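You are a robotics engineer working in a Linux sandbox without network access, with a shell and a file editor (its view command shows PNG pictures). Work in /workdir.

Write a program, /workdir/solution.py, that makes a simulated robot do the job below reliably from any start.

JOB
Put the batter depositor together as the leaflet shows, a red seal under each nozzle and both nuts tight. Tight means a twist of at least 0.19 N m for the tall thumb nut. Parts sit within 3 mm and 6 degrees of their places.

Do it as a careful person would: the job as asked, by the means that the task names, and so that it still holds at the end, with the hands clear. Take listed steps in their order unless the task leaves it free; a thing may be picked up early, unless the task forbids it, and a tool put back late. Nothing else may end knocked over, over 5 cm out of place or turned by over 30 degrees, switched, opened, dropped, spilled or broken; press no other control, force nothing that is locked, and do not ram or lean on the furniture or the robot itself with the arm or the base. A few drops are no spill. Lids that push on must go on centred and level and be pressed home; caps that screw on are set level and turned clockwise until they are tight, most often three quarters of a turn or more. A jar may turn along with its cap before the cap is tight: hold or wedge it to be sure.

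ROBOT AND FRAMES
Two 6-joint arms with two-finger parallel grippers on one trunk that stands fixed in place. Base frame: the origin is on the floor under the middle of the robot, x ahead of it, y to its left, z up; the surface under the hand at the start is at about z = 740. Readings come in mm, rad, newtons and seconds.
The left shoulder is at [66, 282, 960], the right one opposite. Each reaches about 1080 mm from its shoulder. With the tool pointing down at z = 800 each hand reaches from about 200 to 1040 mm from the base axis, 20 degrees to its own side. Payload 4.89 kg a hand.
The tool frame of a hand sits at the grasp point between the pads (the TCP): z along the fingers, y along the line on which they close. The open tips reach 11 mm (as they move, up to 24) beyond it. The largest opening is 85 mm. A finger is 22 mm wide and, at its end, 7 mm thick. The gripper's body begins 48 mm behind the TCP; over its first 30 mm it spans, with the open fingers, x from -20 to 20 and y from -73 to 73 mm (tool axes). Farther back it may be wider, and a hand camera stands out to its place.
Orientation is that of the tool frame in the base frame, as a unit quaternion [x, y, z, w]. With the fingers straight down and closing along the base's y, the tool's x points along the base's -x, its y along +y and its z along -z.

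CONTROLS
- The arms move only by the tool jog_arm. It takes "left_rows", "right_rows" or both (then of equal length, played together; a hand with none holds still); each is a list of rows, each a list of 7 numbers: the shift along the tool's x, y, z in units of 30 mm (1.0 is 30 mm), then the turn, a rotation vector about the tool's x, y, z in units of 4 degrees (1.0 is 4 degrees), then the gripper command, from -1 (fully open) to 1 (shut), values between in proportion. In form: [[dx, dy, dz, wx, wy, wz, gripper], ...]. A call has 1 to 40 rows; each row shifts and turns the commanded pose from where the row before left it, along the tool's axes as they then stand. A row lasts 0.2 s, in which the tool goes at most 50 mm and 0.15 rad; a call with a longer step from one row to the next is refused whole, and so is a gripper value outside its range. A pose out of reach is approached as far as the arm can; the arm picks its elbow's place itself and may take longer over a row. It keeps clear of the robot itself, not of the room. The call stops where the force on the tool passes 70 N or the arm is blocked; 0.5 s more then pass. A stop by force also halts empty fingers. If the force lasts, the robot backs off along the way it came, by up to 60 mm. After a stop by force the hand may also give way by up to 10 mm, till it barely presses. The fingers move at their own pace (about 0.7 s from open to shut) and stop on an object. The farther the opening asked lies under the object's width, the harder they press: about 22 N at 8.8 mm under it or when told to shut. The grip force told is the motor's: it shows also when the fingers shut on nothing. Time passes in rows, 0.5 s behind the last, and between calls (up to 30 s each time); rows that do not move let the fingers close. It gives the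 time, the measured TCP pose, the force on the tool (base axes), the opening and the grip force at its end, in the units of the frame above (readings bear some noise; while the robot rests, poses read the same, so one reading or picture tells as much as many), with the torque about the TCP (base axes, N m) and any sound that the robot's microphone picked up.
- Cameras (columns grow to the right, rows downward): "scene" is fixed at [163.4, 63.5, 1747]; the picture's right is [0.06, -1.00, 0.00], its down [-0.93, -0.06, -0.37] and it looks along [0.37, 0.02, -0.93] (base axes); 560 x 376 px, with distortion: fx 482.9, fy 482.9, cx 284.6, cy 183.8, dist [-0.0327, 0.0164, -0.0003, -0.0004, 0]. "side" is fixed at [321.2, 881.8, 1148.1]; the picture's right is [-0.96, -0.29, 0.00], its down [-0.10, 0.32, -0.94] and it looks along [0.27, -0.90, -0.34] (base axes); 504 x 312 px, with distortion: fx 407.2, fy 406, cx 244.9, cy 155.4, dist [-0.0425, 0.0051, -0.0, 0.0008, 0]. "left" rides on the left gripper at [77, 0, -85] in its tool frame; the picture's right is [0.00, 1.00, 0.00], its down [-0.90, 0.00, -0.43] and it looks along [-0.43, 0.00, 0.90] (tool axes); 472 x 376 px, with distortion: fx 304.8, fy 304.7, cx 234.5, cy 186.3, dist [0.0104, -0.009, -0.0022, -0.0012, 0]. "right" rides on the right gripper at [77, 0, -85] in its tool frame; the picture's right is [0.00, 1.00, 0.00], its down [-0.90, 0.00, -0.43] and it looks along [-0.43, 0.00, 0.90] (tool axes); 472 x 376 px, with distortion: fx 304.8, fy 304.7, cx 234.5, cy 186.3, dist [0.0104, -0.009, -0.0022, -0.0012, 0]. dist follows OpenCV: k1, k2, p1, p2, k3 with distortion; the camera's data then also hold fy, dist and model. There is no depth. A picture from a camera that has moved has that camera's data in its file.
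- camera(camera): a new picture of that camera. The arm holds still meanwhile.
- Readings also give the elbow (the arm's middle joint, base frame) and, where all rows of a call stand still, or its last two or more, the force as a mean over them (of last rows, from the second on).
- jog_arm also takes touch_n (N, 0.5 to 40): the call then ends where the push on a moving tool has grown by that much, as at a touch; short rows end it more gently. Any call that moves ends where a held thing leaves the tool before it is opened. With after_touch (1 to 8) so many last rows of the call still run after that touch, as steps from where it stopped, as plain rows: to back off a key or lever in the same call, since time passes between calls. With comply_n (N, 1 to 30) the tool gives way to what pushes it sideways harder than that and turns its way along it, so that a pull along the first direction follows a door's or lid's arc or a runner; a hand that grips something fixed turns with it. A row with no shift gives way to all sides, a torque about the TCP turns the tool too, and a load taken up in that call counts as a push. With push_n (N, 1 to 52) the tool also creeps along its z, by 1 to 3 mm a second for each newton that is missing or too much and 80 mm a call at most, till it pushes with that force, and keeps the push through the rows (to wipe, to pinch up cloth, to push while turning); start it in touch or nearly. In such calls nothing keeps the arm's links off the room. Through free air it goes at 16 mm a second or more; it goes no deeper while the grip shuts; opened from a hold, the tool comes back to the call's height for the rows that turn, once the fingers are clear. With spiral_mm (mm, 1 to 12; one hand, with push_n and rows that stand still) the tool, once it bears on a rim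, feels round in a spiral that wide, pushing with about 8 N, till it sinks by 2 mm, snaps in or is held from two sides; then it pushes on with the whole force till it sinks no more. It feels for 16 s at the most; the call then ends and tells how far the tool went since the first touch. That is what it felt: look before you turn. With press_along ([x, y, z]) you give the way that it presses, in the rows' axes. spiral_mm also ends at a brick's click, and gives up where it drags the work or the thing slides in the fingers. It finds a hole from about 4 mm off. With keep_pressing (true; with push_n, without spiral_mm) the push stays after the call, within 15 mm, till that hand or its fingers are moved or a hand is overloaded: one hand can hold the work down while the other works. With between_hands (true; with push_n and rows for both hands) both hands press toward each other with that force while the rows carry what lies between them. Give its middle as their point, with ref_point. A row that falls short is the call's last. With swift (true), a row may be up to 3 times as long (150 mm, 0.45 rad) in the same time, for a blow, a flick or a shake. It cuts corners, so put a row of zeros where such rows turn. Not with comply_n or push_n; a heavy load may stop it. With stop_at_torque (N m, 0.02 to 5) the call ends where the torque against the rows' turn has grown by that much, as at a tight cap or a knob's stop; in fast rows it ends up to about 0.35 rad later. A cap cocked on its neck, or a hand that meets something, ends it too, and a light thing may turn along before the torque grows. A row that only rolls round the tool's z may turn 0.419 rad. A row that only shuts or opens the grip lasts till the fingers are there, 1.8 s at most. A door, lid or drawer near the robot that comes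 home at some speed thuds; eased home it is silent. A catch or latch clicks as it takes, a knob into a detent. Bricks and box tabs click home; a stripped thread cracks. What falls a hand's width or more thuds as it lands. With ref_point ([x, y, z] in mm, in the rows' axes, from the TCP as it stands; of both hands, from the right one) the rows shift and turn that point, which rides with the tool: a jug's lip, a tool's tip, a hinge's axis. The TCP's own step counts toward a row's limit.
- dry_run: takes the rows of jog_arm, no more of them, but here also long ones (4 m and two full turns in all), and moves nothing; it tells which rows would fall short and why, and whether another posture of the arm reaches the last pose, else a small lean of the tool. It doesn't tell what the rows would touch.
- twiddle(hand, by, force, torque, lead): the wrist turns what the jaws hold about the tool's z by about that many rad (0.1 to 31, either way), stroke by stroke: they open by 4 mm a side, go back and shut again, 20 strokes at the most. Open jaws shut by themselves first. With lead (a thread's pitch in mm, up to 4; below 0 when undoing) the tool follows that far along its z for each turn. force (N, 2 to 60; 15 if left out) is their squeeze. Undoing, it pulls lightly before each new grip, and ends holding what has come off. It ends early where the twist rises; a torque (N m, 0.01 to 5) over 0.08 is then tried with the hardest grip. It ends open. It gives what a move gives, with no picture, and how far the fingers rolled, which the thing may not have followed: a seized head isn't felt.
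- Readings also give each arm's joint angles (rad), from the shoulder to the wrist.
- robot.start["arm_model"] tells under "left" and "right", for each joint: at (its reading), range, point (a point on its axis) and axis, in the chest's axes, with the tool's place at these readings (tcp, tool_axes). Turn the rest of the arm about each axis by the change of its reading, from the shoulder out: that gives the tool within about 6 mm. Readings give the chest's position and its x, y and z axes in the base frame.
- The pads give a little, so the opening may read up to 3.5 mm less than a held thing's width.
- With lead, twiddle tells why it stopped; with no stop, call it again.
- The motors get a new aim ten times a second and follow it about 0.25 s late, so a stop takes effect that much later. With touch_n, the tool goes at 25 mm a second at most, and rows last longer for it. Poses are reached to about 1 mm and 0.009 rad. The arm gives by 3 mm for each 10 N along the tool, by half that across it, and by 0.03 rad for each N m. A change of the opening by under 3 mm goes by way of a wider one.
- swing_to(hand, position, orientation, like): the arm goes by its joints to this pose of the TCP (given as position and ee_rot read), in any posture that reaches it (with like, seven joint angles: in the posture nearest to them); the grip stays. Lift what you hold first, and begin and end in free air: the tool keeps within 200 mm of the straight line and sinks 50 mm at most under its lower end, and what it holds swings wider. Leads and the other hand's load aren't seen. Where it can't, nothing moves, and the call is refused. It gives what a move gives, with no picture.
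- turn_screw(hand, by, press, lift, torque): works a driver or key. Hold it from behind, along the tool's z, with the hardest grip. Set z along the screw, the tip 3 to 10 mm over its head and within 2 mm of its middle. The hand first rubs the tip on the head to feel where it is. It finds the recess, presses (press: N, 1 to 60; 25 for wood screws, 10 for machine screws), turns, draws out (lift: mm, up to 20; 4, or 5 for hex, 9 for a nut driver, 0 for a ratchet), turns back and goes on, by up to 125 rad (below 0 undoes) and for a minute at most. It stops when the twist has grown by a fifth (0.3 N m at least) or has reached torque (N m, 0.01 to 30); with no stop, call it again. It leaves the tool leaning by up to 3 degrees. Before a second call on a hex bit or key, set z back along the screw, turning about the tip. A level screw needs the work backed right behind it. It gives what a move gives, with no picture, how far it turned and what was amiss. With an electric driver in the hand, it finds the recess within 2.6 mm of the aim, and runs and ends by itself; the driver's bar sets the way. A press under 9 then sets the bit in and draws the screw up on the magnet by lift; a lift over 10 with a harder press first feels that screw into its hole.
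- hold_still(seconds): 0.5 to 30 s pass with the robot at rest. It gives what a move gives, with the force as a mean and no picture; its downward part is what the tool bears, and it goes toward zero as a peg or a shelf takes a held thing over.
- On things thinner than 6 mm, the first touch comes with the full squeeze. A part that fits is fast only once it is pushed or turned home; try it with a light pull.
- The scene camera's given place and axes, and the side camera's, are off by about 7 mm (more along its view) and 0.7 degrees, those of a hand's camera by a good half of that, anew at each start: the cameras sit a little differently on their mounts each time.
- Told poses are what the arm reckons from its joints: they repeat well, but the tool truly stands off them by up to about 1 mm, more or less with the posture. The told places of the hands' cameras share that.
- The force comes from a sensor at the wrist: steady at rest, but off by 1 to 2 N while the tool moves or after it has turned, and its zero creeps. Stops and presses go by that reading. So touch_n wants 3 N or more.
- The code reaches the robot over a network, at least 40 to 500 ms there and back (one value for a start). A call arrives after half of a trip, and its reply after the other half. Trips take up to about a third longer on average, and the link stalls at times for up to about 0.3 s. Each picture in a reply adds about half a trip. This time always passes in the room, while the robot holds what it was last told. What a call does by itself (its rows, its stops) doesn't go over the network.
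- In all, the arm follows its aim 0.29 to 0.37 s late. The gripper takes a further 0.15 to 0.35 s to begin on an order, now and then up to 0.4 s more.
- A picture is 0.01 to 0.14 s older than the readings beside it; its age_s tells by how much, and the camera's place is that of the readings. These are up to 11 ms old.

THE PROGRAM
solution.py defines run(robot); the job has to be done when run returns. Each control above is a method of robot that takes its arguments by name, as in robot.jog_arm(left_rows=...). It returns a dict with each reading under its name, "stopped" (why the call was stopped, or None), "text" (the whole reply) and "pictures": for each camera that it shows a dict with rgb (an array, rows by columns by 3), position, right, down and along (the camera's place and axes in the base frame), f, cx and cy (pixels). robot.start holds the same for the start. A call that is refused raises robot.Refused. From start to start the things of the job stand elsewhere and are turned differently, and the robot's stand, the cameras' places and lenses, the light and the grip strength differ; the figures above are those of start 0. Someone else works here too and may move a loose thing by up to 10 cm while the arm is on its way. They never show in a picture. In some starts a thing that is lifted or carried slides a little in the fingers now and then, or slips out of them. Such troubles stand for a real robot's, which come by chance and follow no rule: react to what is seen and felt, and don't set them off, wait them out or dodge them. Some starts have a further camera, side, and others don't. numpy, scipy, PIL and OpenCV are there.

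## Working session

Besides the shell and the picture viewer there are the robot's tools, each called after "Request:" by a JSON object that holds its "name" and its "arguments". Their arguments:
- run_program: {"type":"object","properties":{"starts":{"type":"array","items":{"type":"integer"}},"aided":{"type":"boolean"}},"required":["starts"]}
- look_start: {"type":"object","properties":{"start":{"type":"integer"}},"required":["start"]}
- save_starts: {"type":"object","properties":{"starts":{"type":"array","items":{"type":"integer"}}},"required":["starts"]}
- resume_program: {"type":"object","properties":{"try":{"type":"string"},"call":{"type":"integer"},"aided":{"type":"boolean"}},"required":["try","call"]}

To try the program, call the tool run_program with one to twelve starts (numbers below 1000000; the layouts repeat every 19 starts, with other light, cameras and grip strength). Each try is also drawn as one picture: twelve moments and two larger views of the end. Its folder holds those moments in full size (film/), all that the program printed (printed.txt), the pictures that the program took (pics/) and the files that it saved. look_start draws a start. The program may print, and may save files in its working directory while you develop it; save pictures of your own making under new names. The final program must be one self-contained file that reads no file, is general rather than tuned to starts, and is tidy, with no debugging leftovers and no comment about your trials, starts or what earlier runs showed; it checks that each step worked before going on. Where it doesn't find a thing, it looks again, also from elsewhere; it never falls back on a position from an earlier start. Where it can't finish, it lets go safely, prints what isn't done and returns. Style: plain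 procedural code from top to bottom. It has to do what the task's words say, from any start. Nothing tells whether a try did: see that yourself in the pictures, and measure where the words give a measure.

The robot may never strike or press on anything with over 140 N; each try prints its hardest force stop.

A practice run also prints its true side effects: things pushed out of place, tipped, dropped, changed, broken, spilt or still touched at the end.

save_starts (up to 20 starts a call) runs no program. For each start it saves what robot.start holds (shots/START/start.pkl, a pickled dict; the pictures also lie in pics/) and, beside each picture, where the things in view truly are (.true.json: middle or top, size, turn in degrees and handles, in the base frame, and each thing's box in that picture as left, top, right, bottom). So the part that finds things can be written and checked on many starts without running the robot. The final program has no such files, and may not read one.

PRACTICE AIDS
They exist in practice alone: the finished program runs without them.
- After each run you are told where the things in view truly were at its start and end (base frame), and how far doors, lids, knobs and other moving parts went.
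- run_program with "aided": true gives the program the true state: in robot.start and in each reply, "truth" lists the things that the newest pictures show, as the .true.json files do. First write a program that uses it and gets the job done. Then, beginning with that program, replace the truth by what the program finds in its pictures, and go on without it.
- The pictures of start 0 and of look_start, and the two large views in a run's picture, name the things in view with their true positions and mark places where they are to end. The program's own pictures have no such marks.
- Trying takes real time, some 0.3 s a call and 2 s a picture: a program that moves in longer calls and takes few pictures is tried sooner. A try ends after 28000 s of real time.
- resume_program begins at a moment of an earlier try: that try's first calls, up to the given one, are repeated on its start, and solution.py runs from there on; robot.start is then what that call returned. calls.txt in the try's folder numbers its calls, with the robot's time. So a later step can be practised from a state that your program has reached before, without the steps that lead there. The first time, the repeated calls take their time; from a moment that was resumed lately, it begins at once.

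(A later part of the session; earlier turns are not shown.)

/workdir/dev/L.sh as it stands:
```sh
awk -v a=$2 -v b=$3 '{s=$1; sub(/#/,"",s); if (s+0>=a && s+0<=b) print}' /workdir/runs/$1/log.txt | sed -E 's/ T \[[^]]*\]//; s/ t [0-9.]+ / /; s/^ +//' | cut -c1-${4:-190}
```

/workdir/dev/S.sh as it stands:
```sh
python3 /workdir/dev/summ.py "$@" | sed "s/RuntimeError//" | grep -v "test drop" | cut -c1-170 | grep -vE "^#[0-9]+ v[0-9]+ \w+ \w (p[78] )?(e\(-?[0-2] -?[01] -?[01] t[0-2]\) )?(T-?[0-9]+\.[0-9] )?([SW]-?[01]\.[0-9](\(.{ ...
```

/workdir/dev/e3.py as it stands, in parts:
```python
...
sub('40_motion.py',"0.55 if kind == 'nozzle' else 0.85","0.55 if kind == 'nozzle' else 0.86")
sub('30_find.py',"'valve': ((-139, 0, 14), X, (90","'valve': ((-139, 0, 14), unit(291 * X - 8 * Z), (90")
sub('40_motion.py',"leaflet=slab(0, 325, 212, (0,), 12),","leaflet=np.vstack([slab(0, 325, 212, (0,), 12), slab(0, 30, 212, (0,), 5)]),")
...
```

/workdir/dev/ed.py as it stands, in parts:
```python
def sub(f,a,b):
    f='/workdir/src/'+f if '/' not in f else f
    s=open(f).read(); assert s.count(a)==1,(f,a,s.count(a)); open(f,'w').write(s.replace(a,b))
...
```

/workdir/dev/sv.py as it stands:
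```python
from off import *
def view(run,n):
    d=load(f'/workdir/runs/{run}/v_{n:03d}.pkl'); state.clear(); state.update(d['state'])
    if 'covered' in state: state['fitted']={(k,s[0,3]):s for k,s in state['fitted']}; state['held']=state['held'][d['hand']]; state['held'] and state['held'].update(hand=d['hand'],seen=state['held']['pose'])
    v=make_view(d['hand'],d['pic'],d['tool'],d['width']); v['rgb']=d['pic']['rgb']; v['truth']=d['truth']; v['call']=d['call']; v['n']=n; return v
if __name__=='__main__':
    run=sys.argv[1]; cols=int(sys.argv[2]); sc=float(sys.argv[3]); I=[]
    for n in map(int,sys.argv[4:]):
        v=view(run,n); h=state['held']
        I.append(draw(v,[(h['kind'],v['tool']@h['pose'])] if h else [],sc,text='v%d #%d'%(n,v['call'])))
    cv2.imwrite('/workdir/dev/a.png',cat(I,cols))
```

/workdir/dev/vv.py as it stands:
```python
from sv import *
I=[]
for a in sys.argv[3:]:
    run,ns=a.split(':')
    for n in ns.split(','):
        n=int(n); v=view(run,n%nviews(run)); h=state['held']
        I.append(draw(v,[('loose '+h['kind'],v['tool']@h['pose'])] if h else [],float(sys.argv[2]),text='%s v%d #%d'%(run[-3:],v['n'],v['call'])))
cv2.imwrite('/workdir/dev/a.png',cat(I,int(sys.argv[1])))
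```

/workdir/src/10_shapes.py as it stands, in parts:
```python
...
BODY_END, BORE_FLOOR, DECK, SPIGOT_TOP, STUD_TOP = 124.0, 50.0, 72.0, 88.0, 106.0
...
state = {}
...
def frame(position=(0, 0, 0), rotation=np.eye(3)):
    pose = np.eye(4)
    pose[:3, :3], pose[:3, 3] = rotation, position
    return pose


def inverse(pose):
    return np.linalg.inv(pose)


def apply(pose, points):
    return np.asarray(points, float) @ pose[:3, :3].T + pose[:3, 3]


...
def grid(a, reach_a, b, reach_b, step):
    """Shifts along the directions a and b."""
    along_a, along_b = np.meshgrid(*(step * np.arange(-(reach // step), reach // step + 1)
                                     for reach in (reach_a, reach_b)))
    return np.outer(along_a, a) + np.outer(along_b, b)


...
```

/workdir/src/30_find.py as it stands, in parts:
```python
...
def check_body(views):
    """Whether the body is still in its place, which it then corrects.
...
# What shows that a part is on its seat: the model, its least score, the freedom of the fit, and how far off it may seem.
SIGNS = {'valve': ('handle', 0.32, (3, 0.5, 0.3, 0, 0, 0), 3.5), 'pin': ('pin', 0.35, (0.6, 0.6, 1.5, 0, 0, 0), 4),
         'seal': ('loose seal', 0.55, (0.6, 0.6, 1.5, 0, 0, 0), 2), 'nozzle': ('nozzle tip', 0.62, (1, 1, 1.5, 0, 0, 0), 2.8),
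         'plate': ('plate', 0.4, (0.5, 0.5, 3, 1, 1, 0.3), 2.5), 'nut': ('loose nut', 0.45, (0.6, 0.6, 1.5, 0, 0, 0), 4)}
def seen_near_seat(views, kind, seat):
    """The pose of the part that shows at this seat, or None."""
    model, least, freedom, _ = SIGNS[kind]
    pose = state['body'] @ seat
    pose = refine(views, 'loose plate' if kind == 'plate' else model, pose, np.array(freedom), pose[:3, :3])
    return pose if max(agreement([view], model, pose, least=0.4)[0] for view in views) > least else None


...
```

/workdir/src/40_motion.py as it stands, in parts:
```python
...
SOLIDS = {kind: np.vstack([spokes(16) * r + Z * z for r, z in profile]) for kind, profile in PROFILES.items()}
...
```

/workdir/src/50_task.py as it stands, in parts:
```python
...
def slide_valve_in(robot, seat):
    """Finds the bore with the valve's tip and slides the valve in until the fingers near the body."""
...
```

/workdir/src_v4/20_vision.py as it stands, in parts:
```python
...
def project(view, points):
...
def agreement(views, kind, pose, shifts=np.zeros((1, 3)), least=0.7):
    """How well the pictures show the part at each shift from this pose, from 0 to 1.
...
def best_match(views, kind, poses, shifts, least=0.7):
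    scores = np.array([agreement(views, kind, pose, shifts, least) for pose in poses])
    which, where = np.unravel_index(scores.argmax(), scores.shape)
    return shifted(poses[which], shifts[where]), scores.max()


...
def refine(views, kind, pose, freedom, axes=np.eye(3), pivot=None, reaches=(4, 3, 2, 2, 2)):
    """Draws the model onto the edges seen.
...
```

View /workdir/dev/a.png

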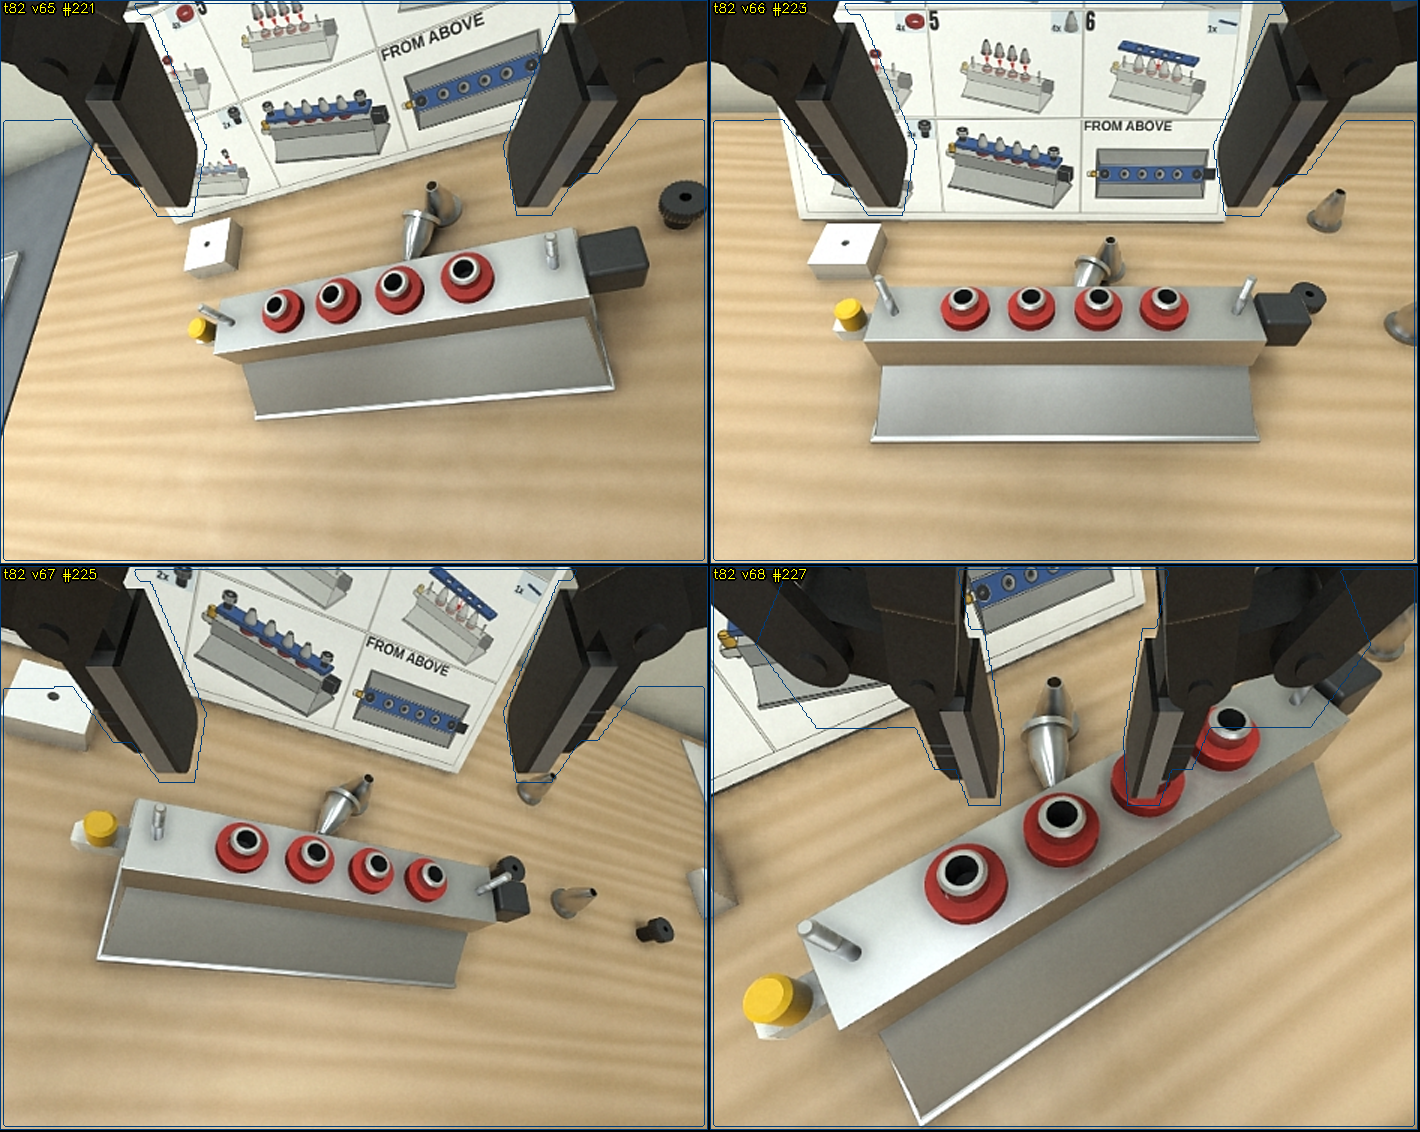

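```bash
cd /workdir/dev; cat > t26.py <<'EOF'
from sv import *
import re
R={}
for d in sorted(sum([glob.glob('/workdir/runs/'+g) for g in sys.argv[1].split(',')],[])):
    try: txt=open(d+'/log.txt').read()
    except: continue
    run=d.split('/')[-1]
    for vs,k,x,z,res in re.findall(r'seen_in_place \[(.*?)\] (\w+) <(\S+) \S+ (\S+).*-> (\w+)',txt):
        if k not in sys.argv[2].split(','): continue
        try: V=[view(run,int(n[1:])) for n in vs.split()]
        except Exception as e: continue
        if len(V)>1: check_body(V)
        pose=state['body']@frame([float(x),0,float(z)]); m,least,fr,tol=SIGNS[k]
        f=refine(V,'loose plate' if k=='plate' else m,pose,np.array(fr),pose[:3,:3])
        off=np.abs(apply(inverse(pose)@f,SOLIDS[k])-SOLIDS[k]).max(); sc=[agreement([v],m,f,least=.4)[0] for v in V]
        sp=[best_match([v],'spigot',[state['body']@frame([float(x),0,SPIGOT_TOP])],grid(X,1,Y,1,.5))[1] for v in V] if k=='nozzle' else [0]
        R.setdefault((k,len(V),res),[]).append([off,max(sc),np.median(sc),max(sp),np.median(sp)])
        if res=='True' and (np.median(sc)<least+.05 or max(sp)>.5): print(run,vs,k,x,round(off,1),np.round(sc,2),np.round(sp,2))
for k,r in sorted(R.items()): print(k,len(r),np.percentile(r,[0,50,100],axis=0).T.round(2).tolist())
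EOF
time python3 t26.py '020_*,023_*,024_*,025_*' nozzle,seal,pin,valve,plate,nut
```

```text
020_start101 v104 v105 v106 pin 137.0 0.8 [0.19 0.35 0.6 ] [0]
023_start69 v96 seal 63.0 0.2 [0.59] [0]
023_start71 v66 pin 137.0 0.6 [0.36] [0]
024_start81 v106 v107 v108 nozzle 21.0 0.8 [0.8  0.84 0.91] [0.42 0.45 0.55]
024_start81 v106 v107 v108 nozzle -21.0 0.4 [0.91 0.9  0.81] [0.61 0.47 0.32]
024_start81 v121 v122 v123 nozzle -21.0 0.4 [0.75 0.9  0.56] [0.57 0.44 0.25]
024_start81 v136 v137 v138 nozzle 21.0 0.5 [0.73 0.87 0.72] [0.4  0.45 0.51]
024_start81 v136 v137 v138 nozzle -21.0 0.2 [0.8  0.91 0.5 ] [0.64 0.49 0.3 ]
024_start81 v151 v152 v153 nozzle -21.0 0.4 [0.78 0.88 0.72] [0.6  0.47 0.28]
024_start81 v151 v152 v153 nozzle -63.0 0.5 [0.94 0.93 0.5 ] [ 0.52  0.27 -0.03]
024_start81 v166 v167 v168 nozzle 21.0 0.6 [0.69 0.83 0.8 ] [0.38 0.48 0.51]
024_start81 v166 v167 v168 nozzle -21.0 0.4 [0.79 0.87 0.58] [0.6  0.5  0.28]
024_start81 v181 v182 v183 nozzle -21.0 0.3 [0.91 0.9  0.66] [0.59 0.46 0.26]
024_start81 v196 v197 v198 nozzle 21.0 0.6 [0.66 0.81 0.79] [0.41 0.47 0.52]
024_start81 v196 v197 v198 nozzle -21.0 0.4 [0.79 0.86 0.49] [0.58 0.46 0.27]
024_start81 v211 v212 v213 nozzle -21.0 0.5 [0.81 0.84 0.74] [0.6  0.48 0.25]
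024_start81 v211 v212 v213 nozzle -63.0 0.3 [0.91 0.87 0.74] [ 0.58  0.28 -0.03]
024_start81 v226 v227 v228 nozzle 21.0 0.7 [0.78 0.86 0.77] [0.42 0.48 0.52]
024_start81 v226 v227 v228 nozzle -21.0 0.4 [0.9  0.88 0.64] [0.53 0.49 0.27]
025_start79 v131 v132 v133 nozzle 63.0 0.7 [0.93 0.93 0.95] [ 0.57 -0.01 -0.55]
025_start81 v138 v139 v140 nozzle 21.0 0.6 [0.85 0.88 0.76] [0.24 0.47 0.58]
025_start81 v138 v139 v140 nozzle -21.0 0.7 [0.88 0.91 0.57] [0.5  0.46 0.43]
025_start82 v81 v82 v83 nozzle 21.0 0.9 [0.34 0.07 0.67] [0.99 0.99 0.99]
('nozzle', 1, 'True') 103 [[0.19, 0.54, 1.12], [0.95, 0.98, 0.99], [0.95, 0.98, 0.99], [-0.32, 0.2, 0.36], [-0.32, 0.2, 0.36]]
('nozzle', 3, 'False') 79 [[0.13, 0.78, 3.58], [0.03, 0.31, 0.61], [-0.21, 0.18, 0.43], [0.99, 0.99, 1.0], [0.99, 0.99, 0.99]]
('nozzle', 3, 'True') 357 [[0.03, 0.5, 1.25], [0.67, 0.97, 0.99], [0.34, 0.96, 0.98], [-0.35, 0.14, 0.99], [-0.53, -0.09, 0.99]]
('nut', 1, 'True') 57 [[0.19, 0.46, 1.58], [0.68, 0.87, 0.96], [0.68, 0.87, 0.96], [0.0, 0.0, 0.0], [0.0, 0.0, 0.0]]
('nut', 3, 'False') 41 [[0.39, 0.98, 2.64], [0.05, 0.12, 0.22], [-0.02, 0.06, 0.14], [0.0, 0.0, 0.0], [0.0, 0.0, 0.0]]
('nut', 3, 'True') 69 [[0.13, 0.56, 2.18], [0.87, 0.93, 0.96], [0.86, 0.92, 0.95], [0.0, 0.0, 0.0], [0.0, 0.0, 0.0]]
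('pin', 1, 'True') 23 [[0.14, 0.85, 2.34], [0.36, 0.84, 0.97], [0.36, 0.84, 0.97], [0.0, 0.0, 0.0], [0.0, 0.0, 0.0]]
('pin', 3, 'False') 19 [[2.69, 3.47, 4.41], [0.0, 0.0, 0.0], [0.0, 0.0, 0.0], [0.0, 0.0, 0.0], [0.0, 0.0, 0.0]]
('pin', 3, 'True') 23 [[0.28, 0.56, 1.2], [0.5, 0.65, 0.74], [0.35, 0.51, 0.7], [0.0, 0.0, 0.0], [0.0, 0.0, 0.0]]
('plate', 1, 'False') 3 [[3.23, 3.33, 4.04], [0.61, 0.8, 0.85], [0.61, 0.8, 0.85], [0.0, 0.0, 0.0], [0.0, 0.0, 0.0]]
('plate', 1, 'True') 17 [[0.43, 1.02, 1.67], [0.57, 0.68, 0.74], [0.57, 0.68, 0.74], [0.0, 0.0, 0.0], [0.0, 0.0, 0.0]]
('plate', 3, 'False') 44 [[0.77, 2.15, 7.33], [0.0, 0.0, 0.4], [0.0, 0.0, 0.36], [0.0, 0.0, 0.0], [0.0, 0.0, 0.0]]
('plate', 3, 'True') 23 [[0.76, 1.08, 1.56], [0.63, 0.66, 0.81], [0.56, 0.62, 0.74], [0.0, 0.0, 0.0], [0.0, 0.0, 0.0]]
('seal', 1, 'False') 3 [[0.12, 0.34, 2.06], [0.46, 0.52, 0.85], [0.46, 0.52, 0.85], [0.0, 0.0, 0.0], [0.0, 0.0, 0.0]]
('seal', 1, 'True') 107 [[0.04, 0.29, 1.72], [0.59, 0.88, 0.95], [0.59, 0.88, 0.95], [0.0, 0.0, 0.0], [0.0, 0.0, 0.0]]
('seal', 3, 'False') 58 [[0.18, 0.77, 2.88], [0.15, 0.28, 0.88], [0.12, 0.22, 0.84], [0.0, 0.0, 0.0], [0.0, 0.0, 0.0]]
('seal', 3, 'True') 29 [[0.12, 0.39, 0.87], [0.79, 0.83, 0.89], [0.7, 0.73, 0.8], [0.0, 0.0, 0.0], [0.0, 0.0, 0.0]]
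('valve', 1, 'True') 27 [[0.56, 1.7, 2.38], [0.58, 0.66, 0.74], [0.58, 0.66, 0.74], [0.0, 0.0, 0.0], [0.0, 0.0, 0.0]]
('valve', 3, 'False') 25 [[0.1, 1.66, 2.34], [0.04, 0.13, 0.32], [-0.01, 0.04, 0.11], [0.0, 0.0, 0.0], [0.0, 0.0, 0.0]]
('valve', 3, 'True') 19 [[0.6, 1.22, 1.74], [0.47, 0.52, 0.59], [0.44, 0.47, 0.53], [0.0, 0.0, 0.0], [0.0, 0.0, 0.0]]
real	1m17.015s
user	1m14.771s
sys	0m1.813s
```

```bash
cd /workdir/dev; python3 - <<'EOF'
from ed import *
sub('30_find.py',"""    \"\"\"The pose of the part that shows at this seat, or None.\"\"\"""","""    \"\"\"The pose of the part that most of the pictures show at this seat, or None.\"\"\"""")
sub('30_find.py',"return pose if max(agreement([view], model, pose, least=0.4)[0] for view in views) > least else None","return pose if np.median([agreement([view], model, pose, least=0.4) for view in views]) > least else None")
sub('30_find.py',"'pin': ('pin', 0.35,","'pin': ('pin', 0.25,")
sub('30_find.py',"('nozzle tip', 0.62,","('nozzle tip', 0.58,")
sub('30_find.py',"('handle', 0.32,","('handle', 0.3,")
EOF
cat ed.py; sh S.sh 025_start57 | tail -22
```

```text
def sub(f,a,b):
    f='/workdir/src/'+f if '/' not in f else f
    s=open(f).read(); assert s.count(a)==1,(f,a,s.count(a)); open(f,'w').write(s.replace(a,b))
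def block(f,a,b,new):
    f='/workdir/src/'+f; s=open(f).read(); i=s.index(a); j=s.index(b,i) if b else len(s); open(f,'w').write(s[:i]+new+s[j:])
#122 v40 seal l e(0 0 -1 t0)
#122 ! DROP seal 2 0
#161 v56 TOPPLED seal <604.0 63.3 823.6 y-2.1 z(3.8 18.7)> <603.5 62.8 823.6 y-2.7 z(3.9 18.6)> 0.87
#180 v60 seal l e(-0 -0 -2 t4) SEEN(1.0 0.4 -3.3 a-7.6) T17.1 S7.4(1.1) S3.8(1.4) mF seaF seaT seaT seaF seaF
#229 v80 TOPPLED seal <601.8 104.7 815.2 y1.4 z(1.0 3.5)> <602.3 105.1 815.2 y0.5 z(1.0 3.5)> 0.82
#309 ! DROP plate 1 13
#348 v114 TOPPLED plate <551.2 76.6 750.6 y-87.1 z(-38.1 -1.9)> <551.0 76.9 750.6 y-87.5 z(-38.2 -1.7)> 0.93
#351 ! pick ('the fingers met something beside the plate') nozT nozT nozT nozT plaF
#388 v130 TOPPLED plate <551.2 76.6 750.5 y-87.2 z(-38.4 -1.7)> <551.4 76.3 750.5 y-87.4 z(-38.4 -1.5)> 0.93
#391 ! pick ('the fingers met something beside the plate') nozT nozT nozT nozT plaF
#428 v146 TOPPLED plate <551.1 76.4 750.7 y-87.2 z(-38.2 -1.4)> <550.8 77.8 750.7 y-87.8 z(-38.2 -1.1)> 0.90
#431 ! pick ('the fingers met something beside the plate') nozT nozT nozT nozT plaF
#468 v162 TOPPLED plate <551.1 76.4 750.6 y-87.1 z(-38.5 -1.8)> <551.4 76.5 750.6 y-87.1 z(-38.5 -1.8)> 0.92
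#471 ! pick ('the fingers met something beside the plate') nozT nozT nozT nozT plaF
#507 v178 TOPPLED plate <551.2 76.6 750.6 y-87.2 z(-38.2 -1.7)> <551.1 75.7 750.6 y-87.5 z(-38.2 -1.5)> 0.95
#510 ! pick ('the fingers met something beside the plate') nozT nozT nozT nozT plaF
#547 v194 TOPPLED plate <551.2 76.5 750.4 y-86.9 z(-38.0 -2.3)> <551.2 77.4 750.4 y-87.2 z(-38.0 -2.1)> 0.94
#550 ! pick ('the fingers met something beside the plate') nozT nozT nozT nozT plaF
#588 v210 TOPPLED plate <551.0 76.4 750.8 y-87.2 z(-38.0 -1.4)> <550.9 76.8 750.8 y-87.7 z(-38.1 -1.1)> 0.92
#591 ! pick ('the fingers met something beside the plate') nozT nozT nozT nozT plaF
#628 v226 TOPPLED plate <551.2 76.6 750.5 y-87.1 z(-38.4 -1.9)> <551.5 76.7 750.5 y-87.1 z(-38.4 -1.9)> 0.93
#631 ! pick ('the fingers met something beside the plate') nozT nozT nozT nozT plaF
```

```bash
cd /workdir/dev; sh L.sh 025_start57 344 352 220; sh L.sh 025_start57 387 391 220; sh L.sh 025_start57 427 431 220; grep -m3 "sight_seat" ../runs/025_start57/log.txt; grep "clamp plate" ../runs/025_start57/log.txt | tail -4; python3 vv.py 2 1.3 025_start57:111,112,113,114
```

```text
#344 ~  l 10  <560.2 147.5 984.7 y2.6 z(1.3 -24.1)v> F [2.2, 1.4, -1.6] w 84.9 0.1 
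#345 check_body [v111 v112 v113] -> True
#345 < inspect_body [v111 v112 v113]
#345 seen_in_place [v111 v112 v113] nozzle <63.0 0.0 80.0 y0.0 z(0.0 0.0)> -> True
#345 seen_in_place [v111 v112 v113] nozzle <21.0 0.0 80.0 y0.0 z(0.0 0.0)> -> True
#345 seen_in_place [v111 v112 v113] nozzle <-21.0 0.0 80.0 y0.0 z(0.0 0.0)> -> True
#345 seen_in_place [v111 v112 v113] nozzle <-63.0 0.0 80.0 y0.0 z(0.0 0.0)> -> True
#345 seen_in_place [v111 v112 v113] plate <0.0 0.0 84.0 y0.0 z(0.0 0.0)> -> False
#345 find_things [v99 v100 v101 v102 v103 v104 v105 v106 v107 v108 v109 v110] [v111 v112 v113] -> [leaflet<782.9 -1.1 742.0 y-0.1 z(-55.0 0.1)> plate<551.2 76.6 750.6 y-87.1 z(-38.1 -1.9)> block<730.3 245.6 740.0 y0.9 z(
#345 > pick  plate <0.0 0.0 84.0 y0.0 z(0.0 0.0)>
#346 ~  l 14  <381.2 500.0 1070.9 y-0.0 z(0.0 0.0)v> F [1.7, 3.0, -2.4] w 84.9 0.0 
#347 ~  r 25  <505.6 74.8 804.3 y93.2 z(38.0 2.1)v> F [-2.9, -2.9, -0.8] w 52.4 0.0 
#348 locate v114 toppled plate <551.2 76.6 750.6 y-87.1 z(-38.1 -1.9)> -> [<551.0 76.9 750.6 y-87.5 z(-38.2 -1.7)> 0.93]
#349 ~  r 2  <513.6 74.8 797.6 y92.7 z(38.0 1.8)v> F [-2.7, -2.6, -1.5] w 52.4 0.2 
#350 +  r 8 {'touch_n': 6} <533.7 75.9 775.5 y92.3 z(38.4 1.4)v> F [0.8, 0.0, 1.6] w 52.0 0.1 stopped in row 8 (right hand): TOUCH
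#351 ~  r 2  <507.5 74.7 803.8 y92.4 z(38.3 1.4)v> F [-0.2, -0.2, 0.0] w 52.4 0.1 
#351 ! pick RuntimeError('the fingers met something beside the plate')
#351 > take_stock  plate
#352 + hold_still r 0 {'seconds': 1.0} <507.5 74.9 804.0 y92.4 z(38.3 1.4)v> F [0.7, -0.4, 0.5] w 52.4 0.0 
#352 > survey 
#387 ~  l 25  <508.5 73.8 804.5 y-87.0 z(38.7 1.7)v> F [-0.3, 1.6, -2.5] w 52.0 0.0 
#388 locate v130 toppled plate <551.2 76.6 750.5 y-87.2 z(-38.4 -1.7)> -> [<551.4 76.3 750.5 y-87.4 z(-38.4 -1.5)> 0.93]
#389 ~  l 2  <513.3 75.3 797.7 y-87.4 z(38.3 1.6)v> F [0.0, 1.4, -2.1] w 52.0 0.2 
#390 +  l 9 {'touch_n': 6} <533.2 74.8 775.6 y-87.4 z(38.1 1.6)v> F [1.1, -0.1, 0.5] w 51.5 0.0 stopped in row 9 (left hand): TOUCH
#391 ~  l 2  <507.4 74.6 803.9 y-87.5 z(38.6 1.3)v> F [0.4, -0.2, -0.5] w 52.0 0.1 
#391 ! pick RuntimeError('the fingers met something beside the plate')
#391 > take_stock  plate
#427 ~  r 26  <512.9 52.1 805.3 y107.9 z(33.4 25.3)v> F [-2.1, -0.2, -1.1] w 52.4 0.0 
#428 locate v146 toppled plate <551.1 76.4 750.7 y-87.2 z(-38.2 -1.4)> -> [<550.8 77.8 750.7 y-87.8 z(-38.2 -1.1)> 0.90]
#429 ~  r 2  <515.2 56.1 797.3 y107.9 z(33.4 25.3)v> F [-2.2, 0.5, -1.0] w 52.4 0.0 
#430 +  r 9 {'touch_n': 6} <530.9 69.9 776.8 y107.7 z(32.8 25.2)v> F [0.9, 0.8, 1.8] w 52.4 0.0 stopped in row 9 (right hand): TOUCH
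#431 ~  r 2  <509.7 52.6 803.6 y107.3 z(33.5 24.7)v> F [0.8, -0.2, -0.7] w 52.4 0.1 
#431 ! pick RuntimeError('the fingers met something beside the plate')
#431 > take_stock  plate
 #68 sight_seat  <0.0 0.0 50.0 y0.0 z(0.0 0.0)> [-60 50 80] -> <604.0 54.5 815.1 y92.5 z(0.0 -0.3)v>
 #89 sight_seat  <137.0 0.0 44.0 y-119.4 z(0.0 0.0)> [0 0 60] -> <597.2 221.2 827.6 y-87.5 z(-0.0 0.1)v>
 #109 sight_seat  <-63.0 0.0 72.0 y-120.3 z(0.0 0.0)> [0 0 58] -> <605.5 19.8 836.1 y-87.4 z(0.0 -0.1)v>
  #314 TRUTH clamp plate [547.0, 76.0, 755.0] -88.00 tilt 37
```

View /workdir/dev/a.png

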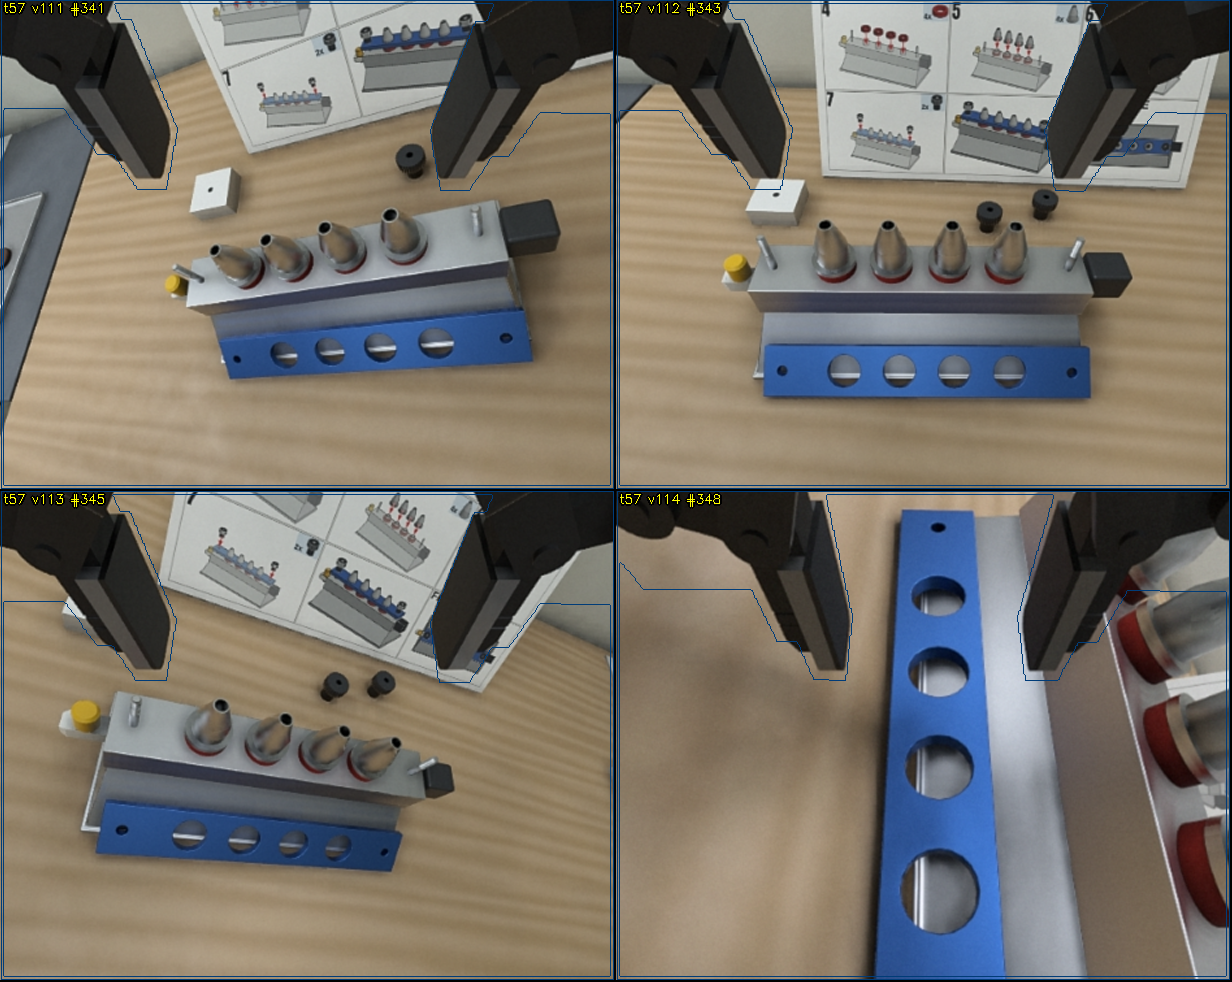

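```bash
cd /workdir/dev; head -c 1500 x9.py; echo ------; head -c 1200 x7.py; echo -----; cat footer.py | cut -c1-200
```

```text
TRIES = 10
STEPS = STEPS[:1]
------


# drop test: opens the fingers for a moment somewhere in a carry
TRIES = 9
def run_nut_down(robot, x): state['done'].add(('run down', x))
def tighten_nut(robot, x): state['done'].add(('tight', x))
_D = {'at': None}
_fit0 = fit
def fit(robot, kind, x):
    _D['at'], _D['n'] = _D['plan'].pop((kind, x), None), 0
    _fit0(robot, kind, x)
class _Dropper:
    def __init__(s, r): s.r = r
    def __getattr__(s, n): return getattr(s.r, n)
    def __str__(s): return ''
    def jog_arm(s, **kw):
        h = state['held']
        if h and _D['at'] and h['hand'] + '_rows' in kw:
            _D['n'] += 1
            if _D['n'] == _D['at'][0]:
                rows = kw[h['hand'] + '_rows']; k = int(len(rows) * _D['at'][1]); _D['at'] = None
                rows = [list(r) for r in (rows + [[0] * 6 + [1]] * 8)[:k + 4] + [[0] * 6 + [1]] * 4]
                for r in rows[k:k + 3]: r[6] = 1 - (h['width'] + 16) / 42.5
                kw[h['hand'] + '_rows'] = rows[:40]
                mark('! DROP', h['kind'], _D['n'], k)
                rep = s.r.jog_arm(**kw); note(rep)
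                raise RuntimeError('test drop')
        return s.r.jog_arm(**kw)
def experiment(robot):
    rng = np.random.defa-----


# ======================= development tracing (not part of the final program)
import pickle as _pk, time as _tm, traceback as _tb
_L = {'f': None, 'n': 0, 'calls': 0, 'truth': {}, 'depth': 0}
def _fmt(a):
    if isinstance(a, np.ndarray) and a.shape == (4, 4):
        R = a[:3, :3]
        s = 1 if R[2, 2] > 0 else -1
        return '<%.1f %.1f %.1f y%.1f z(%.1f %.1f)%s>' % (*a[:3, 3], heading(s * R[:, 0]), *np.degrees(np.arcsin(np.clip(R[:2, 2], -1, 1))), '' if s > 0 else 'v')
    if isinstance(a, np.ndarray): return str(np.round(a, 1).tolist()) if a.size < 8 else 'arr%s' % (a.shape,)
    if isinstance(a, dict):
        if 'told' in a: return 'v%d' % a.get('n', -1)
        if 'kind' in a: return a['kind'] + _fmt(a['pose'])
        return 'dict'
    if isinstance(a, (list, tuple)): return '[' + ' '.join(_fmt(x) for x in a[:15]) + ']'
    if isinstance(a, (float, np.floating)): return '%.2f' % a
    if isinstance(a, _Proxy): return ''
    return str(a)
def mark(*a):
    _L['f'].write('%s#%d %s\n' % (' ' * _L['depth'], _L['calls'], ' '.join(_fmt(x) for x in a))); _L['f'].flush()
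_STD = ('clock', 'left_', 'right_', 'chest', 'left joints', 'right joints', 'truth')
class _Proxy:
    def __init__(s, r): s.r = r; s.start = r.start; s.Refused = r.Refused
    def __getattr__(s, name):
        def f(**kw):
            rep = getattr(s.r, name)(**kw); _L['calls'] += 1
            if name == 'camera':
                _L['pic'] = rep['pictures'][kw['camera']]; _L['tr'] = rep.get('truth')
                for t in rep.get('truth') or []:
                    key = (t['name'], tuple(t['centre']), t['tilt'])
                    if key not in _L['truth']:
                        _L['truth'][key] = 1
                        if _L['n'] >= 12: mark('TRUTH', t['name'], np.array(t['centre']), t['yaw'], 'tilt', t['tilt'])
            else:
                if name == 'twiddle' and not _L.get('tw'): _L['tw'] = 1; mark('KEYS', str({k: v for k, v in rep.items() if not k.startswith(_STD) and k != 'text'}))
                h = kw.get('hand') or ('left' if 'left_rows' in kw else 'right')
                extra = [l for l in rep['text'].split('\n') if not l.startswith(_STD)]
                opt = {k: v for k, v in kw.items() if not k.endswith('rows') and k not in ('hand', 'press_along')}
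                if h + '_position' in rep:
                    mark('~' if not (opt or extra) else '+', name if name != 'jog_arm' else '', h[0], len(kw.get(h + '_rows', [])), str(opt or ''), frame(rep[h + '_position'], Rotation.from_quat(rep[h
            return rep
        return f
_look = look
def look(robot, hand):
    v = _look(robot, hand); v['n'] = _L['n']; _L['n'] += 1
    st = {k: x for k, x in state.items() if k != 'readings'}
    _pk.dump({'hand': hand, 'pic': _L['pic'], 'tool': v['tool'], 'width': opening(hand), 'state': st, 'truth': _L['tr'], 'call': _L['calls']}, open('v_%03d.pkl' % v['n'], 'wb'))
    return v
def _trace(name, enter):
    g = globals()[name]
    def f(*a, **kw):
        if enter: mark('>', name, *a, *kw.values()); _L['depth'] += 1
        try:
            r = g(*a, **kw)
        except Exception as e:
            mark('!', name, repr(e)); raise
        finally:
            _L['depth'] -= enter
        if not enter: mark(name, *a, *kw.values(), '->', r)
        elif r is not None: mark('<', name, r)
        return r
    globals()[name] = f
for _n in TRACE_IN.split():
    if _n in globals(): _trace(_n, 1)
for _n in TRACE_OUT.split():
    if _n in globals(): _trace(_n, 0)
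_run = run
def run(robot):
    _L['f'] = open('log.txt', 'w')
    try:
        (globals().get('experiment') or _run)(_Proxy(robot))
    except Exception:
        mark(_tb.format_exc()); print(_tb.format_exc()[-600:])
    mark('cpu', _tm.process_time())
```

```bash
cd /workdir/dev; sh L.sh 025_start82 60 100 200 | cut -c1-190
```

```text
#60 ~  r 9  <714.2 39.7 927.6 y89.9 z(0.1 0.2)v> F [-2.2, 1.3, 0.8] w 85.1 0.0 
#61 solve_mount right [v20 v21 v22 v23 v24 v25 v26 v27] <714.5 50.6 739.8 y89.9 z(0.0 0.0)> -> [0.41 <715.0 50.1 740.0 y89.9 z(0.0 0.0)>]
#61 < survey [v0 v1 v2 v3 v4 v5 v6 v7 v8 v9 v10 v11]
#61 find_things [v0 v1 v2 v3 v4 v5 v6 v7 v8 v9 v10 v11] [] -> [leaflet<879.6 103.6 742.0 y-0.6 z(-55.0 0.5)> plate<504.4 -54.2 740.0 y-101.4 z(0.0 0.0)> valve<613.9 -157.8 740.0 y-86.1 z(0.0
#61 > pick  valve <0.0 0.0 50.0 y0.0 z(0.0 0.0)>
#62 ~  r 14  <612.1 -128.6 810.6 y93.8 z(-0.2 -0.1)v> F [-1.8, 1.4, 0.8] w 28.1 0.1 
#63 locate v28 valve <613.9 -157.8 740.0 y-86.1 z(0.0 0.0)> -> [<614.3 -158.1 740.0 y-86.2 z(0.0 0.0)> 0.96]
#64 ~  r 2  <612.8 -127.8 802.2 y93.8 z(0.3 -0.3)v> F [-2.0, 1.6, 0.5] w 28.1 0.0 
#65 +  r 9 {'touch_n': 6} <611.4 -128.0 765.2 y93.8 z(-0.1 0.4)v> F [0.5, 0.1, 0.4] w 28.1 0.0 
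#66 ~  r 2  <611.3 -128.0 765.2 y93.8 z(-0.1 0.4)v> F [0.2, 0.3, 0.4] w 14.0 42.0 
#66 > slide_valve_in  <0.0 0.0 50.0 y0.0 z(0.0 0.0)>
#67 ~  r 40  <664.8 -39.1 895.7 y-89.8 z(0.2 -0.8)v> F [4.9, -3.2, -1.0] w 14.0 42.1 
#68 TRUTH slide valve [665.0, -9.0, 882.0] -90.00 tilt 0
#68 seen_in_hand v29 -> <30.4 -0.3 29.1 y180.0 z(0.7 0.0)v>
#68 check_body [v29] -> True
#68 sight_seat  <0.0 0.0 50.0 y0.0 z(0.0 0.0)> [-60 50 80] -> <715.3 19.2 818.7 y-90.1 z(0.0 0.7)v>
#69 ~  r 16  <714.6 -272.2 817.2 y-90.1 z(-0.2 0.8)v> F [4.7, -3.2, -0.2] w 14.0 41.5 
#70 ~  r 2  <714.0 -264.2 819.4 y-90.1 z(-0.2 0.8)v> F [4.8, -3.9, -1.0] w 14.0 41.8 
#71 +  r 8 {'touch_n': 4} <714.9 -257.3 818.8 y-90.1 z(0.4 0.7)v> F [0.3, -0.7, -0.8] w 14.0 41.7 stopped in row 5 (right hand): TOUCH
#72 ~  r 2  <714.6 -264.9 821.8 y-90.2 z(-0.2 0.8)v> F [0.0, 1.0, -1.2] w 14.0 41.8 
#73 +  r 9 {'touch_n': 4} <714.5 -257.6 822.1 y-90.2 z(-0.2 0.8)v> F [0.1, -1.2, -0.3] w 14.0 41.7 stopped in row 5 (right hand): TOUCH
#74 ~  r 2  <715.0 -264.9 815.5 y-90.2 z(0.2 0.5)v> F [0.0, -0.5, -0.4] w 14.0 42.1 
#75 +  r 9 {'touch_n': 4} <714.6 -257.4 815.6 y-90.2 z(0.2 0.5)v> F [-0.7, -1.6, -1.0] w 14.0 41.4 stopped in row 5 (right hand): TOUCH
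#76 ~  r 2  <711.6 -264.6 819.0 y-90.2 z(-0.3 1.1)v> F [-0.2, 0.3, -0.8] w 14.0 41.8 
#77 +  r 9 {'touch_n': 4} <711.4 -257.6 818.3 y-90.2 z(0.2 0.5)v> F [0.0, -1.3, -1.0] w 14.0 41.6 stopped in row 5 (right hand): TOUCH
#78 ~  r 2  <717.2 -265.0 818.9 y-90.2 z(0.1 0.6)v> F [-1.2, 0.1, -1.6] w 14.0 41.6 
#79 +  r 9 {'touch_n': 4} <717.8 -257.3 819.0 y-90.2 z(0.2 0.5)v> F [1.3, -2.6, 0.0] w 14.0 41.5 stopped in row 5 (right hand): TOUCH
#80 ~  r 2  <715.1 -264.9 825.0 y-90.2 z(-0.2 1.1)v> F [0.3, 0.2, -0.8] w 14.0 41.8 
#81 +  r 9 {'touch_n': 4} <714.4 -257.3 824.0 y-90.2 z(-0.4 0.7)v> F [0.2, -1.4, -0.3] w 14.0 42.1 stopped in row 5 (right hand): TOUCH
#82 ~  r 2  <714.8 -265.2 813.7 y-90.2 z(0.2 0.6)v> F [0.2, -0.7, 0.0] w 14.0 41.7 
#83 +  r 9 {'touch_n': 4} <714.4 -241.0 812.4 y-90.2 z(0.1 0.7)v> F [-0.8, -0.5, -0.5] w 14.0 41.7 
#84 +  r 27 {'touch_n': 7} <714.5 -223.6 813.7 y-90.2 z(0.1 0.6)v> F [0.9, 8.5, 0.6] w 14.0 41.9 stopped in row 5 (right hand): TOUCH
#85 +  r 10 {'touch_n': 15} <714.6 -280.3 811.3 y-90.2 z(0.1 0.6)v> F [0.5, 0.5, -0.8] w 14.0 41.4 
#85 ! slide_valve_in RuntimeError('the valve binds in the bore')
#85 > take_stock  valve
#86 + hold_still r 0 {'seconds': 1.0} <714.7 -280.2 811.4 y-90.2 z(0.1 0.6)v> F [0.8, 0.5, -1.0] w 14.0 41.3 
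#86 > inspect_body 
#87 ~  r 24  <674.6 -15.8 986.7 y0.0 z(-0.2 24.3)v> F [-1.1, 1.6, -1.3] w 14.0 41.7 
#88 TRUTH slide valve [644.0, -10.0, 975.0] 0.00 tilt 24
#89 ~  r 10  <635.7 50.0 982.4 y0.0 z(15.4 -0.1)v> F [-2.5, 1.4, -0.5] w 14.0 41.8 
#90 TRUTH slide valve [610.0, 50.0, 962.0] 0.00 tilt 15
#91 ~  r 10  <655.5 99.8 984.8 y-0.0 z(0.0 -24.2)v> F [-2.9, 0.8, 0.1] w 14.0 41.9 
#92 TRUTH slide valve [625.0, 95.0, 973.0] 0.00 tilt 24
#92 check_body [v30 v31 v32] -> True
#92 < inspect_body [v30 v31 v32]
#92 > slide_valve_in  <0.0 0.0 50.0 y0.0 z(0.0 0.0)>
#93 ~  r 20  <664.6 -40.3 897.9 y-90.2 z(0.0 1.0)v> F [-0.2, -0.2, -0.4] w 14.0 41.8 
#94 TRUTH slide valve [664.0, -10.0, 886.0] -90.00 tilt 2
#94 seen_in_hand v33 -> <30.3 -0.5 28.6 y180.0 z(0.6 0.0)v>
#94 check_body [v33] -> True
#94 sight_seat  <0.0 0.0 50.0 y0.0 z(0.0 0.0)> [-60 50 80] -> <715.5 19.4 818.3 y-90.1 z(0.0 0.6)v>
#95 ~  r 16  <714.8 -271.8 819.0 y-90.1 z(-0.2 0.3)v> F [0.2, -0.5, -0.6] w 14.0 41.6 
#96 ~  r 2  <715.0 -264.7 818.7 y-90.2 z(-0.2 0.8)v> F [0.1, -0.5, -0.5] w 14.0 41.9 
#97 +  r 9 {'touch_n': 4} <715.2 -257.2 817.9 y-90.0 z(-0.2 0.8)v> F [-0.3, -1.1, -1.3] w 14.0 42.1 stopped in row 5 (right hand): TOUCH
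#98 ~  r 2  <715.1 -264.7 821.4 y-90.0 z(0.2 0.5)v> F [-0.3, 0.9, -0.8] w 14.0 42.3 
#99 +  r 9 {'touch_n': 4} <714.9 -257.1 821.1 y-90.0 z(0.2 0.4)v> F [0.6, -2.0, -1.0] w 14.0 41.7 stopped in row 5 (right hand): TOUCH
#100 ~  r 2  <715.0 -265.2 815.7 y-90.0 z(-0.2 1.0)v> F [0.2, 0.1, -0.7] w 14.0 41.5 
```

```bash
cd /workdir/dev; sh L.sh 025_start82 101 114 200 | cut -c1-170; python3 - <<'EOF'
import glob,re
for d in sorted(glob.glob('/workdir/runs/0[12][0-9]_*')):
    try: t=open(d+'/log.txt').read()
    except: continue
    out=[]
    for m in re.finditer(r'> slide_valve_in(.*?)(> push_valve_home|! slide_valve_in)',t,re.S):
        s=m.group(1); ih=re.search(r'seen_in_hand v\d+ -> <\S+ \S+ (\S+) \S+ z\((\S+)',s)
        out.append('%d%s%s'%(s.count("'touch_n': 4"),'!' if m.group(2)[0]=='!' else '',ih.groups() if ih and s.count("'touch_n': 4")>1 else ''))
    print(d[-11:].replace('start',''),' '.join(out),end=' | ')
EOF
```

```text
#101 +  r 9 {'touch_n': 4} <714.4 -241.2 814.7 y-90.5 z(0.2 0.4)v> F [0.1, -0.9, -1.2] w 14.0 41.7 
#102 +  r 27 {'touch_n': 7} <715.1 -171.4 816.7 y-89.9 z(-0.2 0.6)v> F [0.6, 2.0, -0.5] w 14.0 41.5 stopped in row 15 (right hand): TOUCH
#103 ~  r 2  <715.0 -172.9 815.4 y-89.9 z(-0.2 0.6)v> F [-0.3, 0.4, -0.2] w 26.5 0.1 
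#104 ~  r 5  <714.7 -172.8 865.9 y-89.9 z(-0.2 0.6)v> F [-0.6, 0.4, -0.5] w 26.5 0.0 
#104 > push_valve_home 
#105 ~  r 36  <714.8 -258.4 987.7 y89.8 z(-0.1 0.1)v> F [-5.0, 4.0, 0.9] w 85.1 0.0 
#106 TRUTH slide valve [715.0, -142.0, 803.0] -90.00 tilt 0
#107 ~  r 10  <714.6 -320.0 815.6 y89.8 z(0.2 0.1)v> F [-4.8, 3.1, 0.8] w 3.9 0.1 
#108 +  r 39 {'touch_n': 8} <715.1 -121.2 815.6 y89.8 z(-0.2 0.1)v> F [0.5, -0.3, -0.5] w 3.2 0.0 
#109 +  r 3 {'touch_n': 4} <714.8 -114.9 815.9 y90.3 z(0.2 0.0)v> F [0.0, -0.4, 0.3] w 3.2 0.8 stopped in row 3 (right hand): TOUCH
#110 ~  r 7  <714.4 -122.9 906.4 y90.3 z(0.2 0.1)v> F [-0.7, 0.3, -0.3] w 60.5 0.0 
#111 TRUTH slide valve [715.0, 49.0, 804.0] -90.00 tilt 0
#111 seen_in_place [v35] valve <0.0 0.0 50.0 y0.0 z(0.0 0.0)> -> True
#111 > pick  pin <137.0 0.0 44.0 y0.0 z(0.0 0.0)>
#112 ~  r 19  <379.0 -497.5 1072.0 y-0.3 z(-0.1 0.0)v> F [2.5, -0.7, 0.2] w 60.5 0.0 
#113 ~  l 19  <563.5 178.4 828.6 y-60.1 z(0.1 0.1)v> F [0.7, 2.1, 0.5] w 30.4 0.1 
#114 locate v36 pin <563.7 178.5 740.0 y-0.4 z(0.0 0.0)> -> [<563.9 178.0 740.0 y-1.0 z(0.0 0.0)> 0.98]
/010_0  | /011_0  | /012_0  | /013_0  | /014_0  | /015_1 1 | 015_12 1 | 015_15 1 | /015_9 1 | 016_21 1 | 016_22 1 | 016_23 1 | 016_24 1 | 016_25 1 | 016_26 1 | 016_27 1 | 016_29 1 | 016_30 1 | 016_32 1 | 016_33 1 | 016_35 1 | 017_38  | 017_39  | 017_40  | 017_41  | 017_43  | 017_44  | 017_46  | 017_51  | 018_21 1 | 018_22 1 | 018_23 1 | 018_24 1 | 018_30 1 | 018_33 1 | 019_57 1 | 019_58 0! 1 | 019_59 1 | 019_60 1 | 019_61 1 | 019_62 1! 1 | 019_63 1 | 019_64 0! | 20_100 1 | 20_101 1 | 20_102 1 | 20_103 1 | 20_104 1 | 20_105 1 | 021_64 0! 1 | 022_57 1 | 022_58 0! | 022_61 1 | 022_62 1 | 022_65 1 | 022_66 0! 1! 1 | 023_67 1 | 023_68 0! 1 | 023_69 1 | 023_70 0! 1 | 023_71 1 | 023_72 1 | 023_73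 0! 1 | 023_74 0! 0! 1 | 024_57 1 | 024_75 0! | 024_76 0! 1 | 024_77 1 | 024_78 1 | 024_79 1 | 024_80 1 | 024_81 1 | 025_57 1 | 025_75 0! 1 | 025_76 0! 1 | 025_79 1 | 025_81 1 | 025_82 7!('29.1', '0.7') 3('28.6', '0.6') | 
```

```bash
cd /workdir/dev; sh S.sh 025_start81 | tail -12; grep "thumb nut" ../runs/025_start81/log.txt | tail -3; grep -E "< (survey|inspect)" ../runs/025_start81/log.txt | tail -4; cat > t27.py <<'EOF'
from sv import *
run=sys.argv[1]; a,b=map(int,sys.argv[2].split(':')); P=np.array(eval(sys.argv[3]),float); I=[]
for n in range(a,b):
    v=view(run,n); px=project(v,P)
    if 0<px[0]<472 and 0<px[1]<376:
        im=cv2.getRectSubPix(v['rgb'],(90,90),tuple(px.tolist())); im=cv2.resize(im,None,fx=3,fy=3,interpolation=cv2.INTER_CUBIC)[...,::-1].copy(); cv2.putText(im,str(n),(3,15),0,.5,(0,255,255)); I.append(im)
cv2.imwrite('a.png',cat(I,5))
EOF
n=$(ls ../runs/025_start81/v_*.pkl | wc -l); python3 t27.py 025_start81 $((n-15)):$n 811,-44,757
```

```text
#377 ! DROP plate 2 3
#414 v141 TOPPLED plate <749.2 -24.7 843.5 y88.5 z(-35.5 1.1)> <749.1 -24.7 843.5 y88.3 z(-35.5 1.2)> 0.96
#419 v142 plate r e(-0 0 0 t3) T0.4 mF plaT
#447 ! DROP nut 1 12
#482 ! pick ('no loose nut is in sight') nutT nutF
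#515 ! pick ('no loose nut is in sight') nutT nutF
#548 ! pick ('no loose nut is in sight') nutT nutF
#581 ! pick ('no loose nut is in sight') nutT nutF
#614 ! pick ('no loose nut is in sight') nutT nutF
#647 ! pick ('no loose nut is in sight') nutT nutF
#680 ! pick ('no loose nut is in sight') nutT nutF
#713 ! pick ('no loose nut is in sight') nutT nutF
 #437 TRUTH tall thumb nut [750.0, -25.0, 912.0] -174.00 tilt 0
#442 TRUTH tall thumb nut [747.0, -135.0, 852.0] -174.00 tilt 0
  #452 TRUTH tall thumb nut [811.0, -44.0, 757.0] 50.00 tilt 111
 #707 < survey [v256 v257 v258 v259 v260 v261 v262 v263 v264 v265 v266 v267]
 #713 < inspect_body [v268 v269 v270]
 #740 < survey [v271 v272 v273 v274 v275 v276 v277 v278 v279 v280 v281 v282]
 #746 < inspect_body [v283 v284 v285]
```

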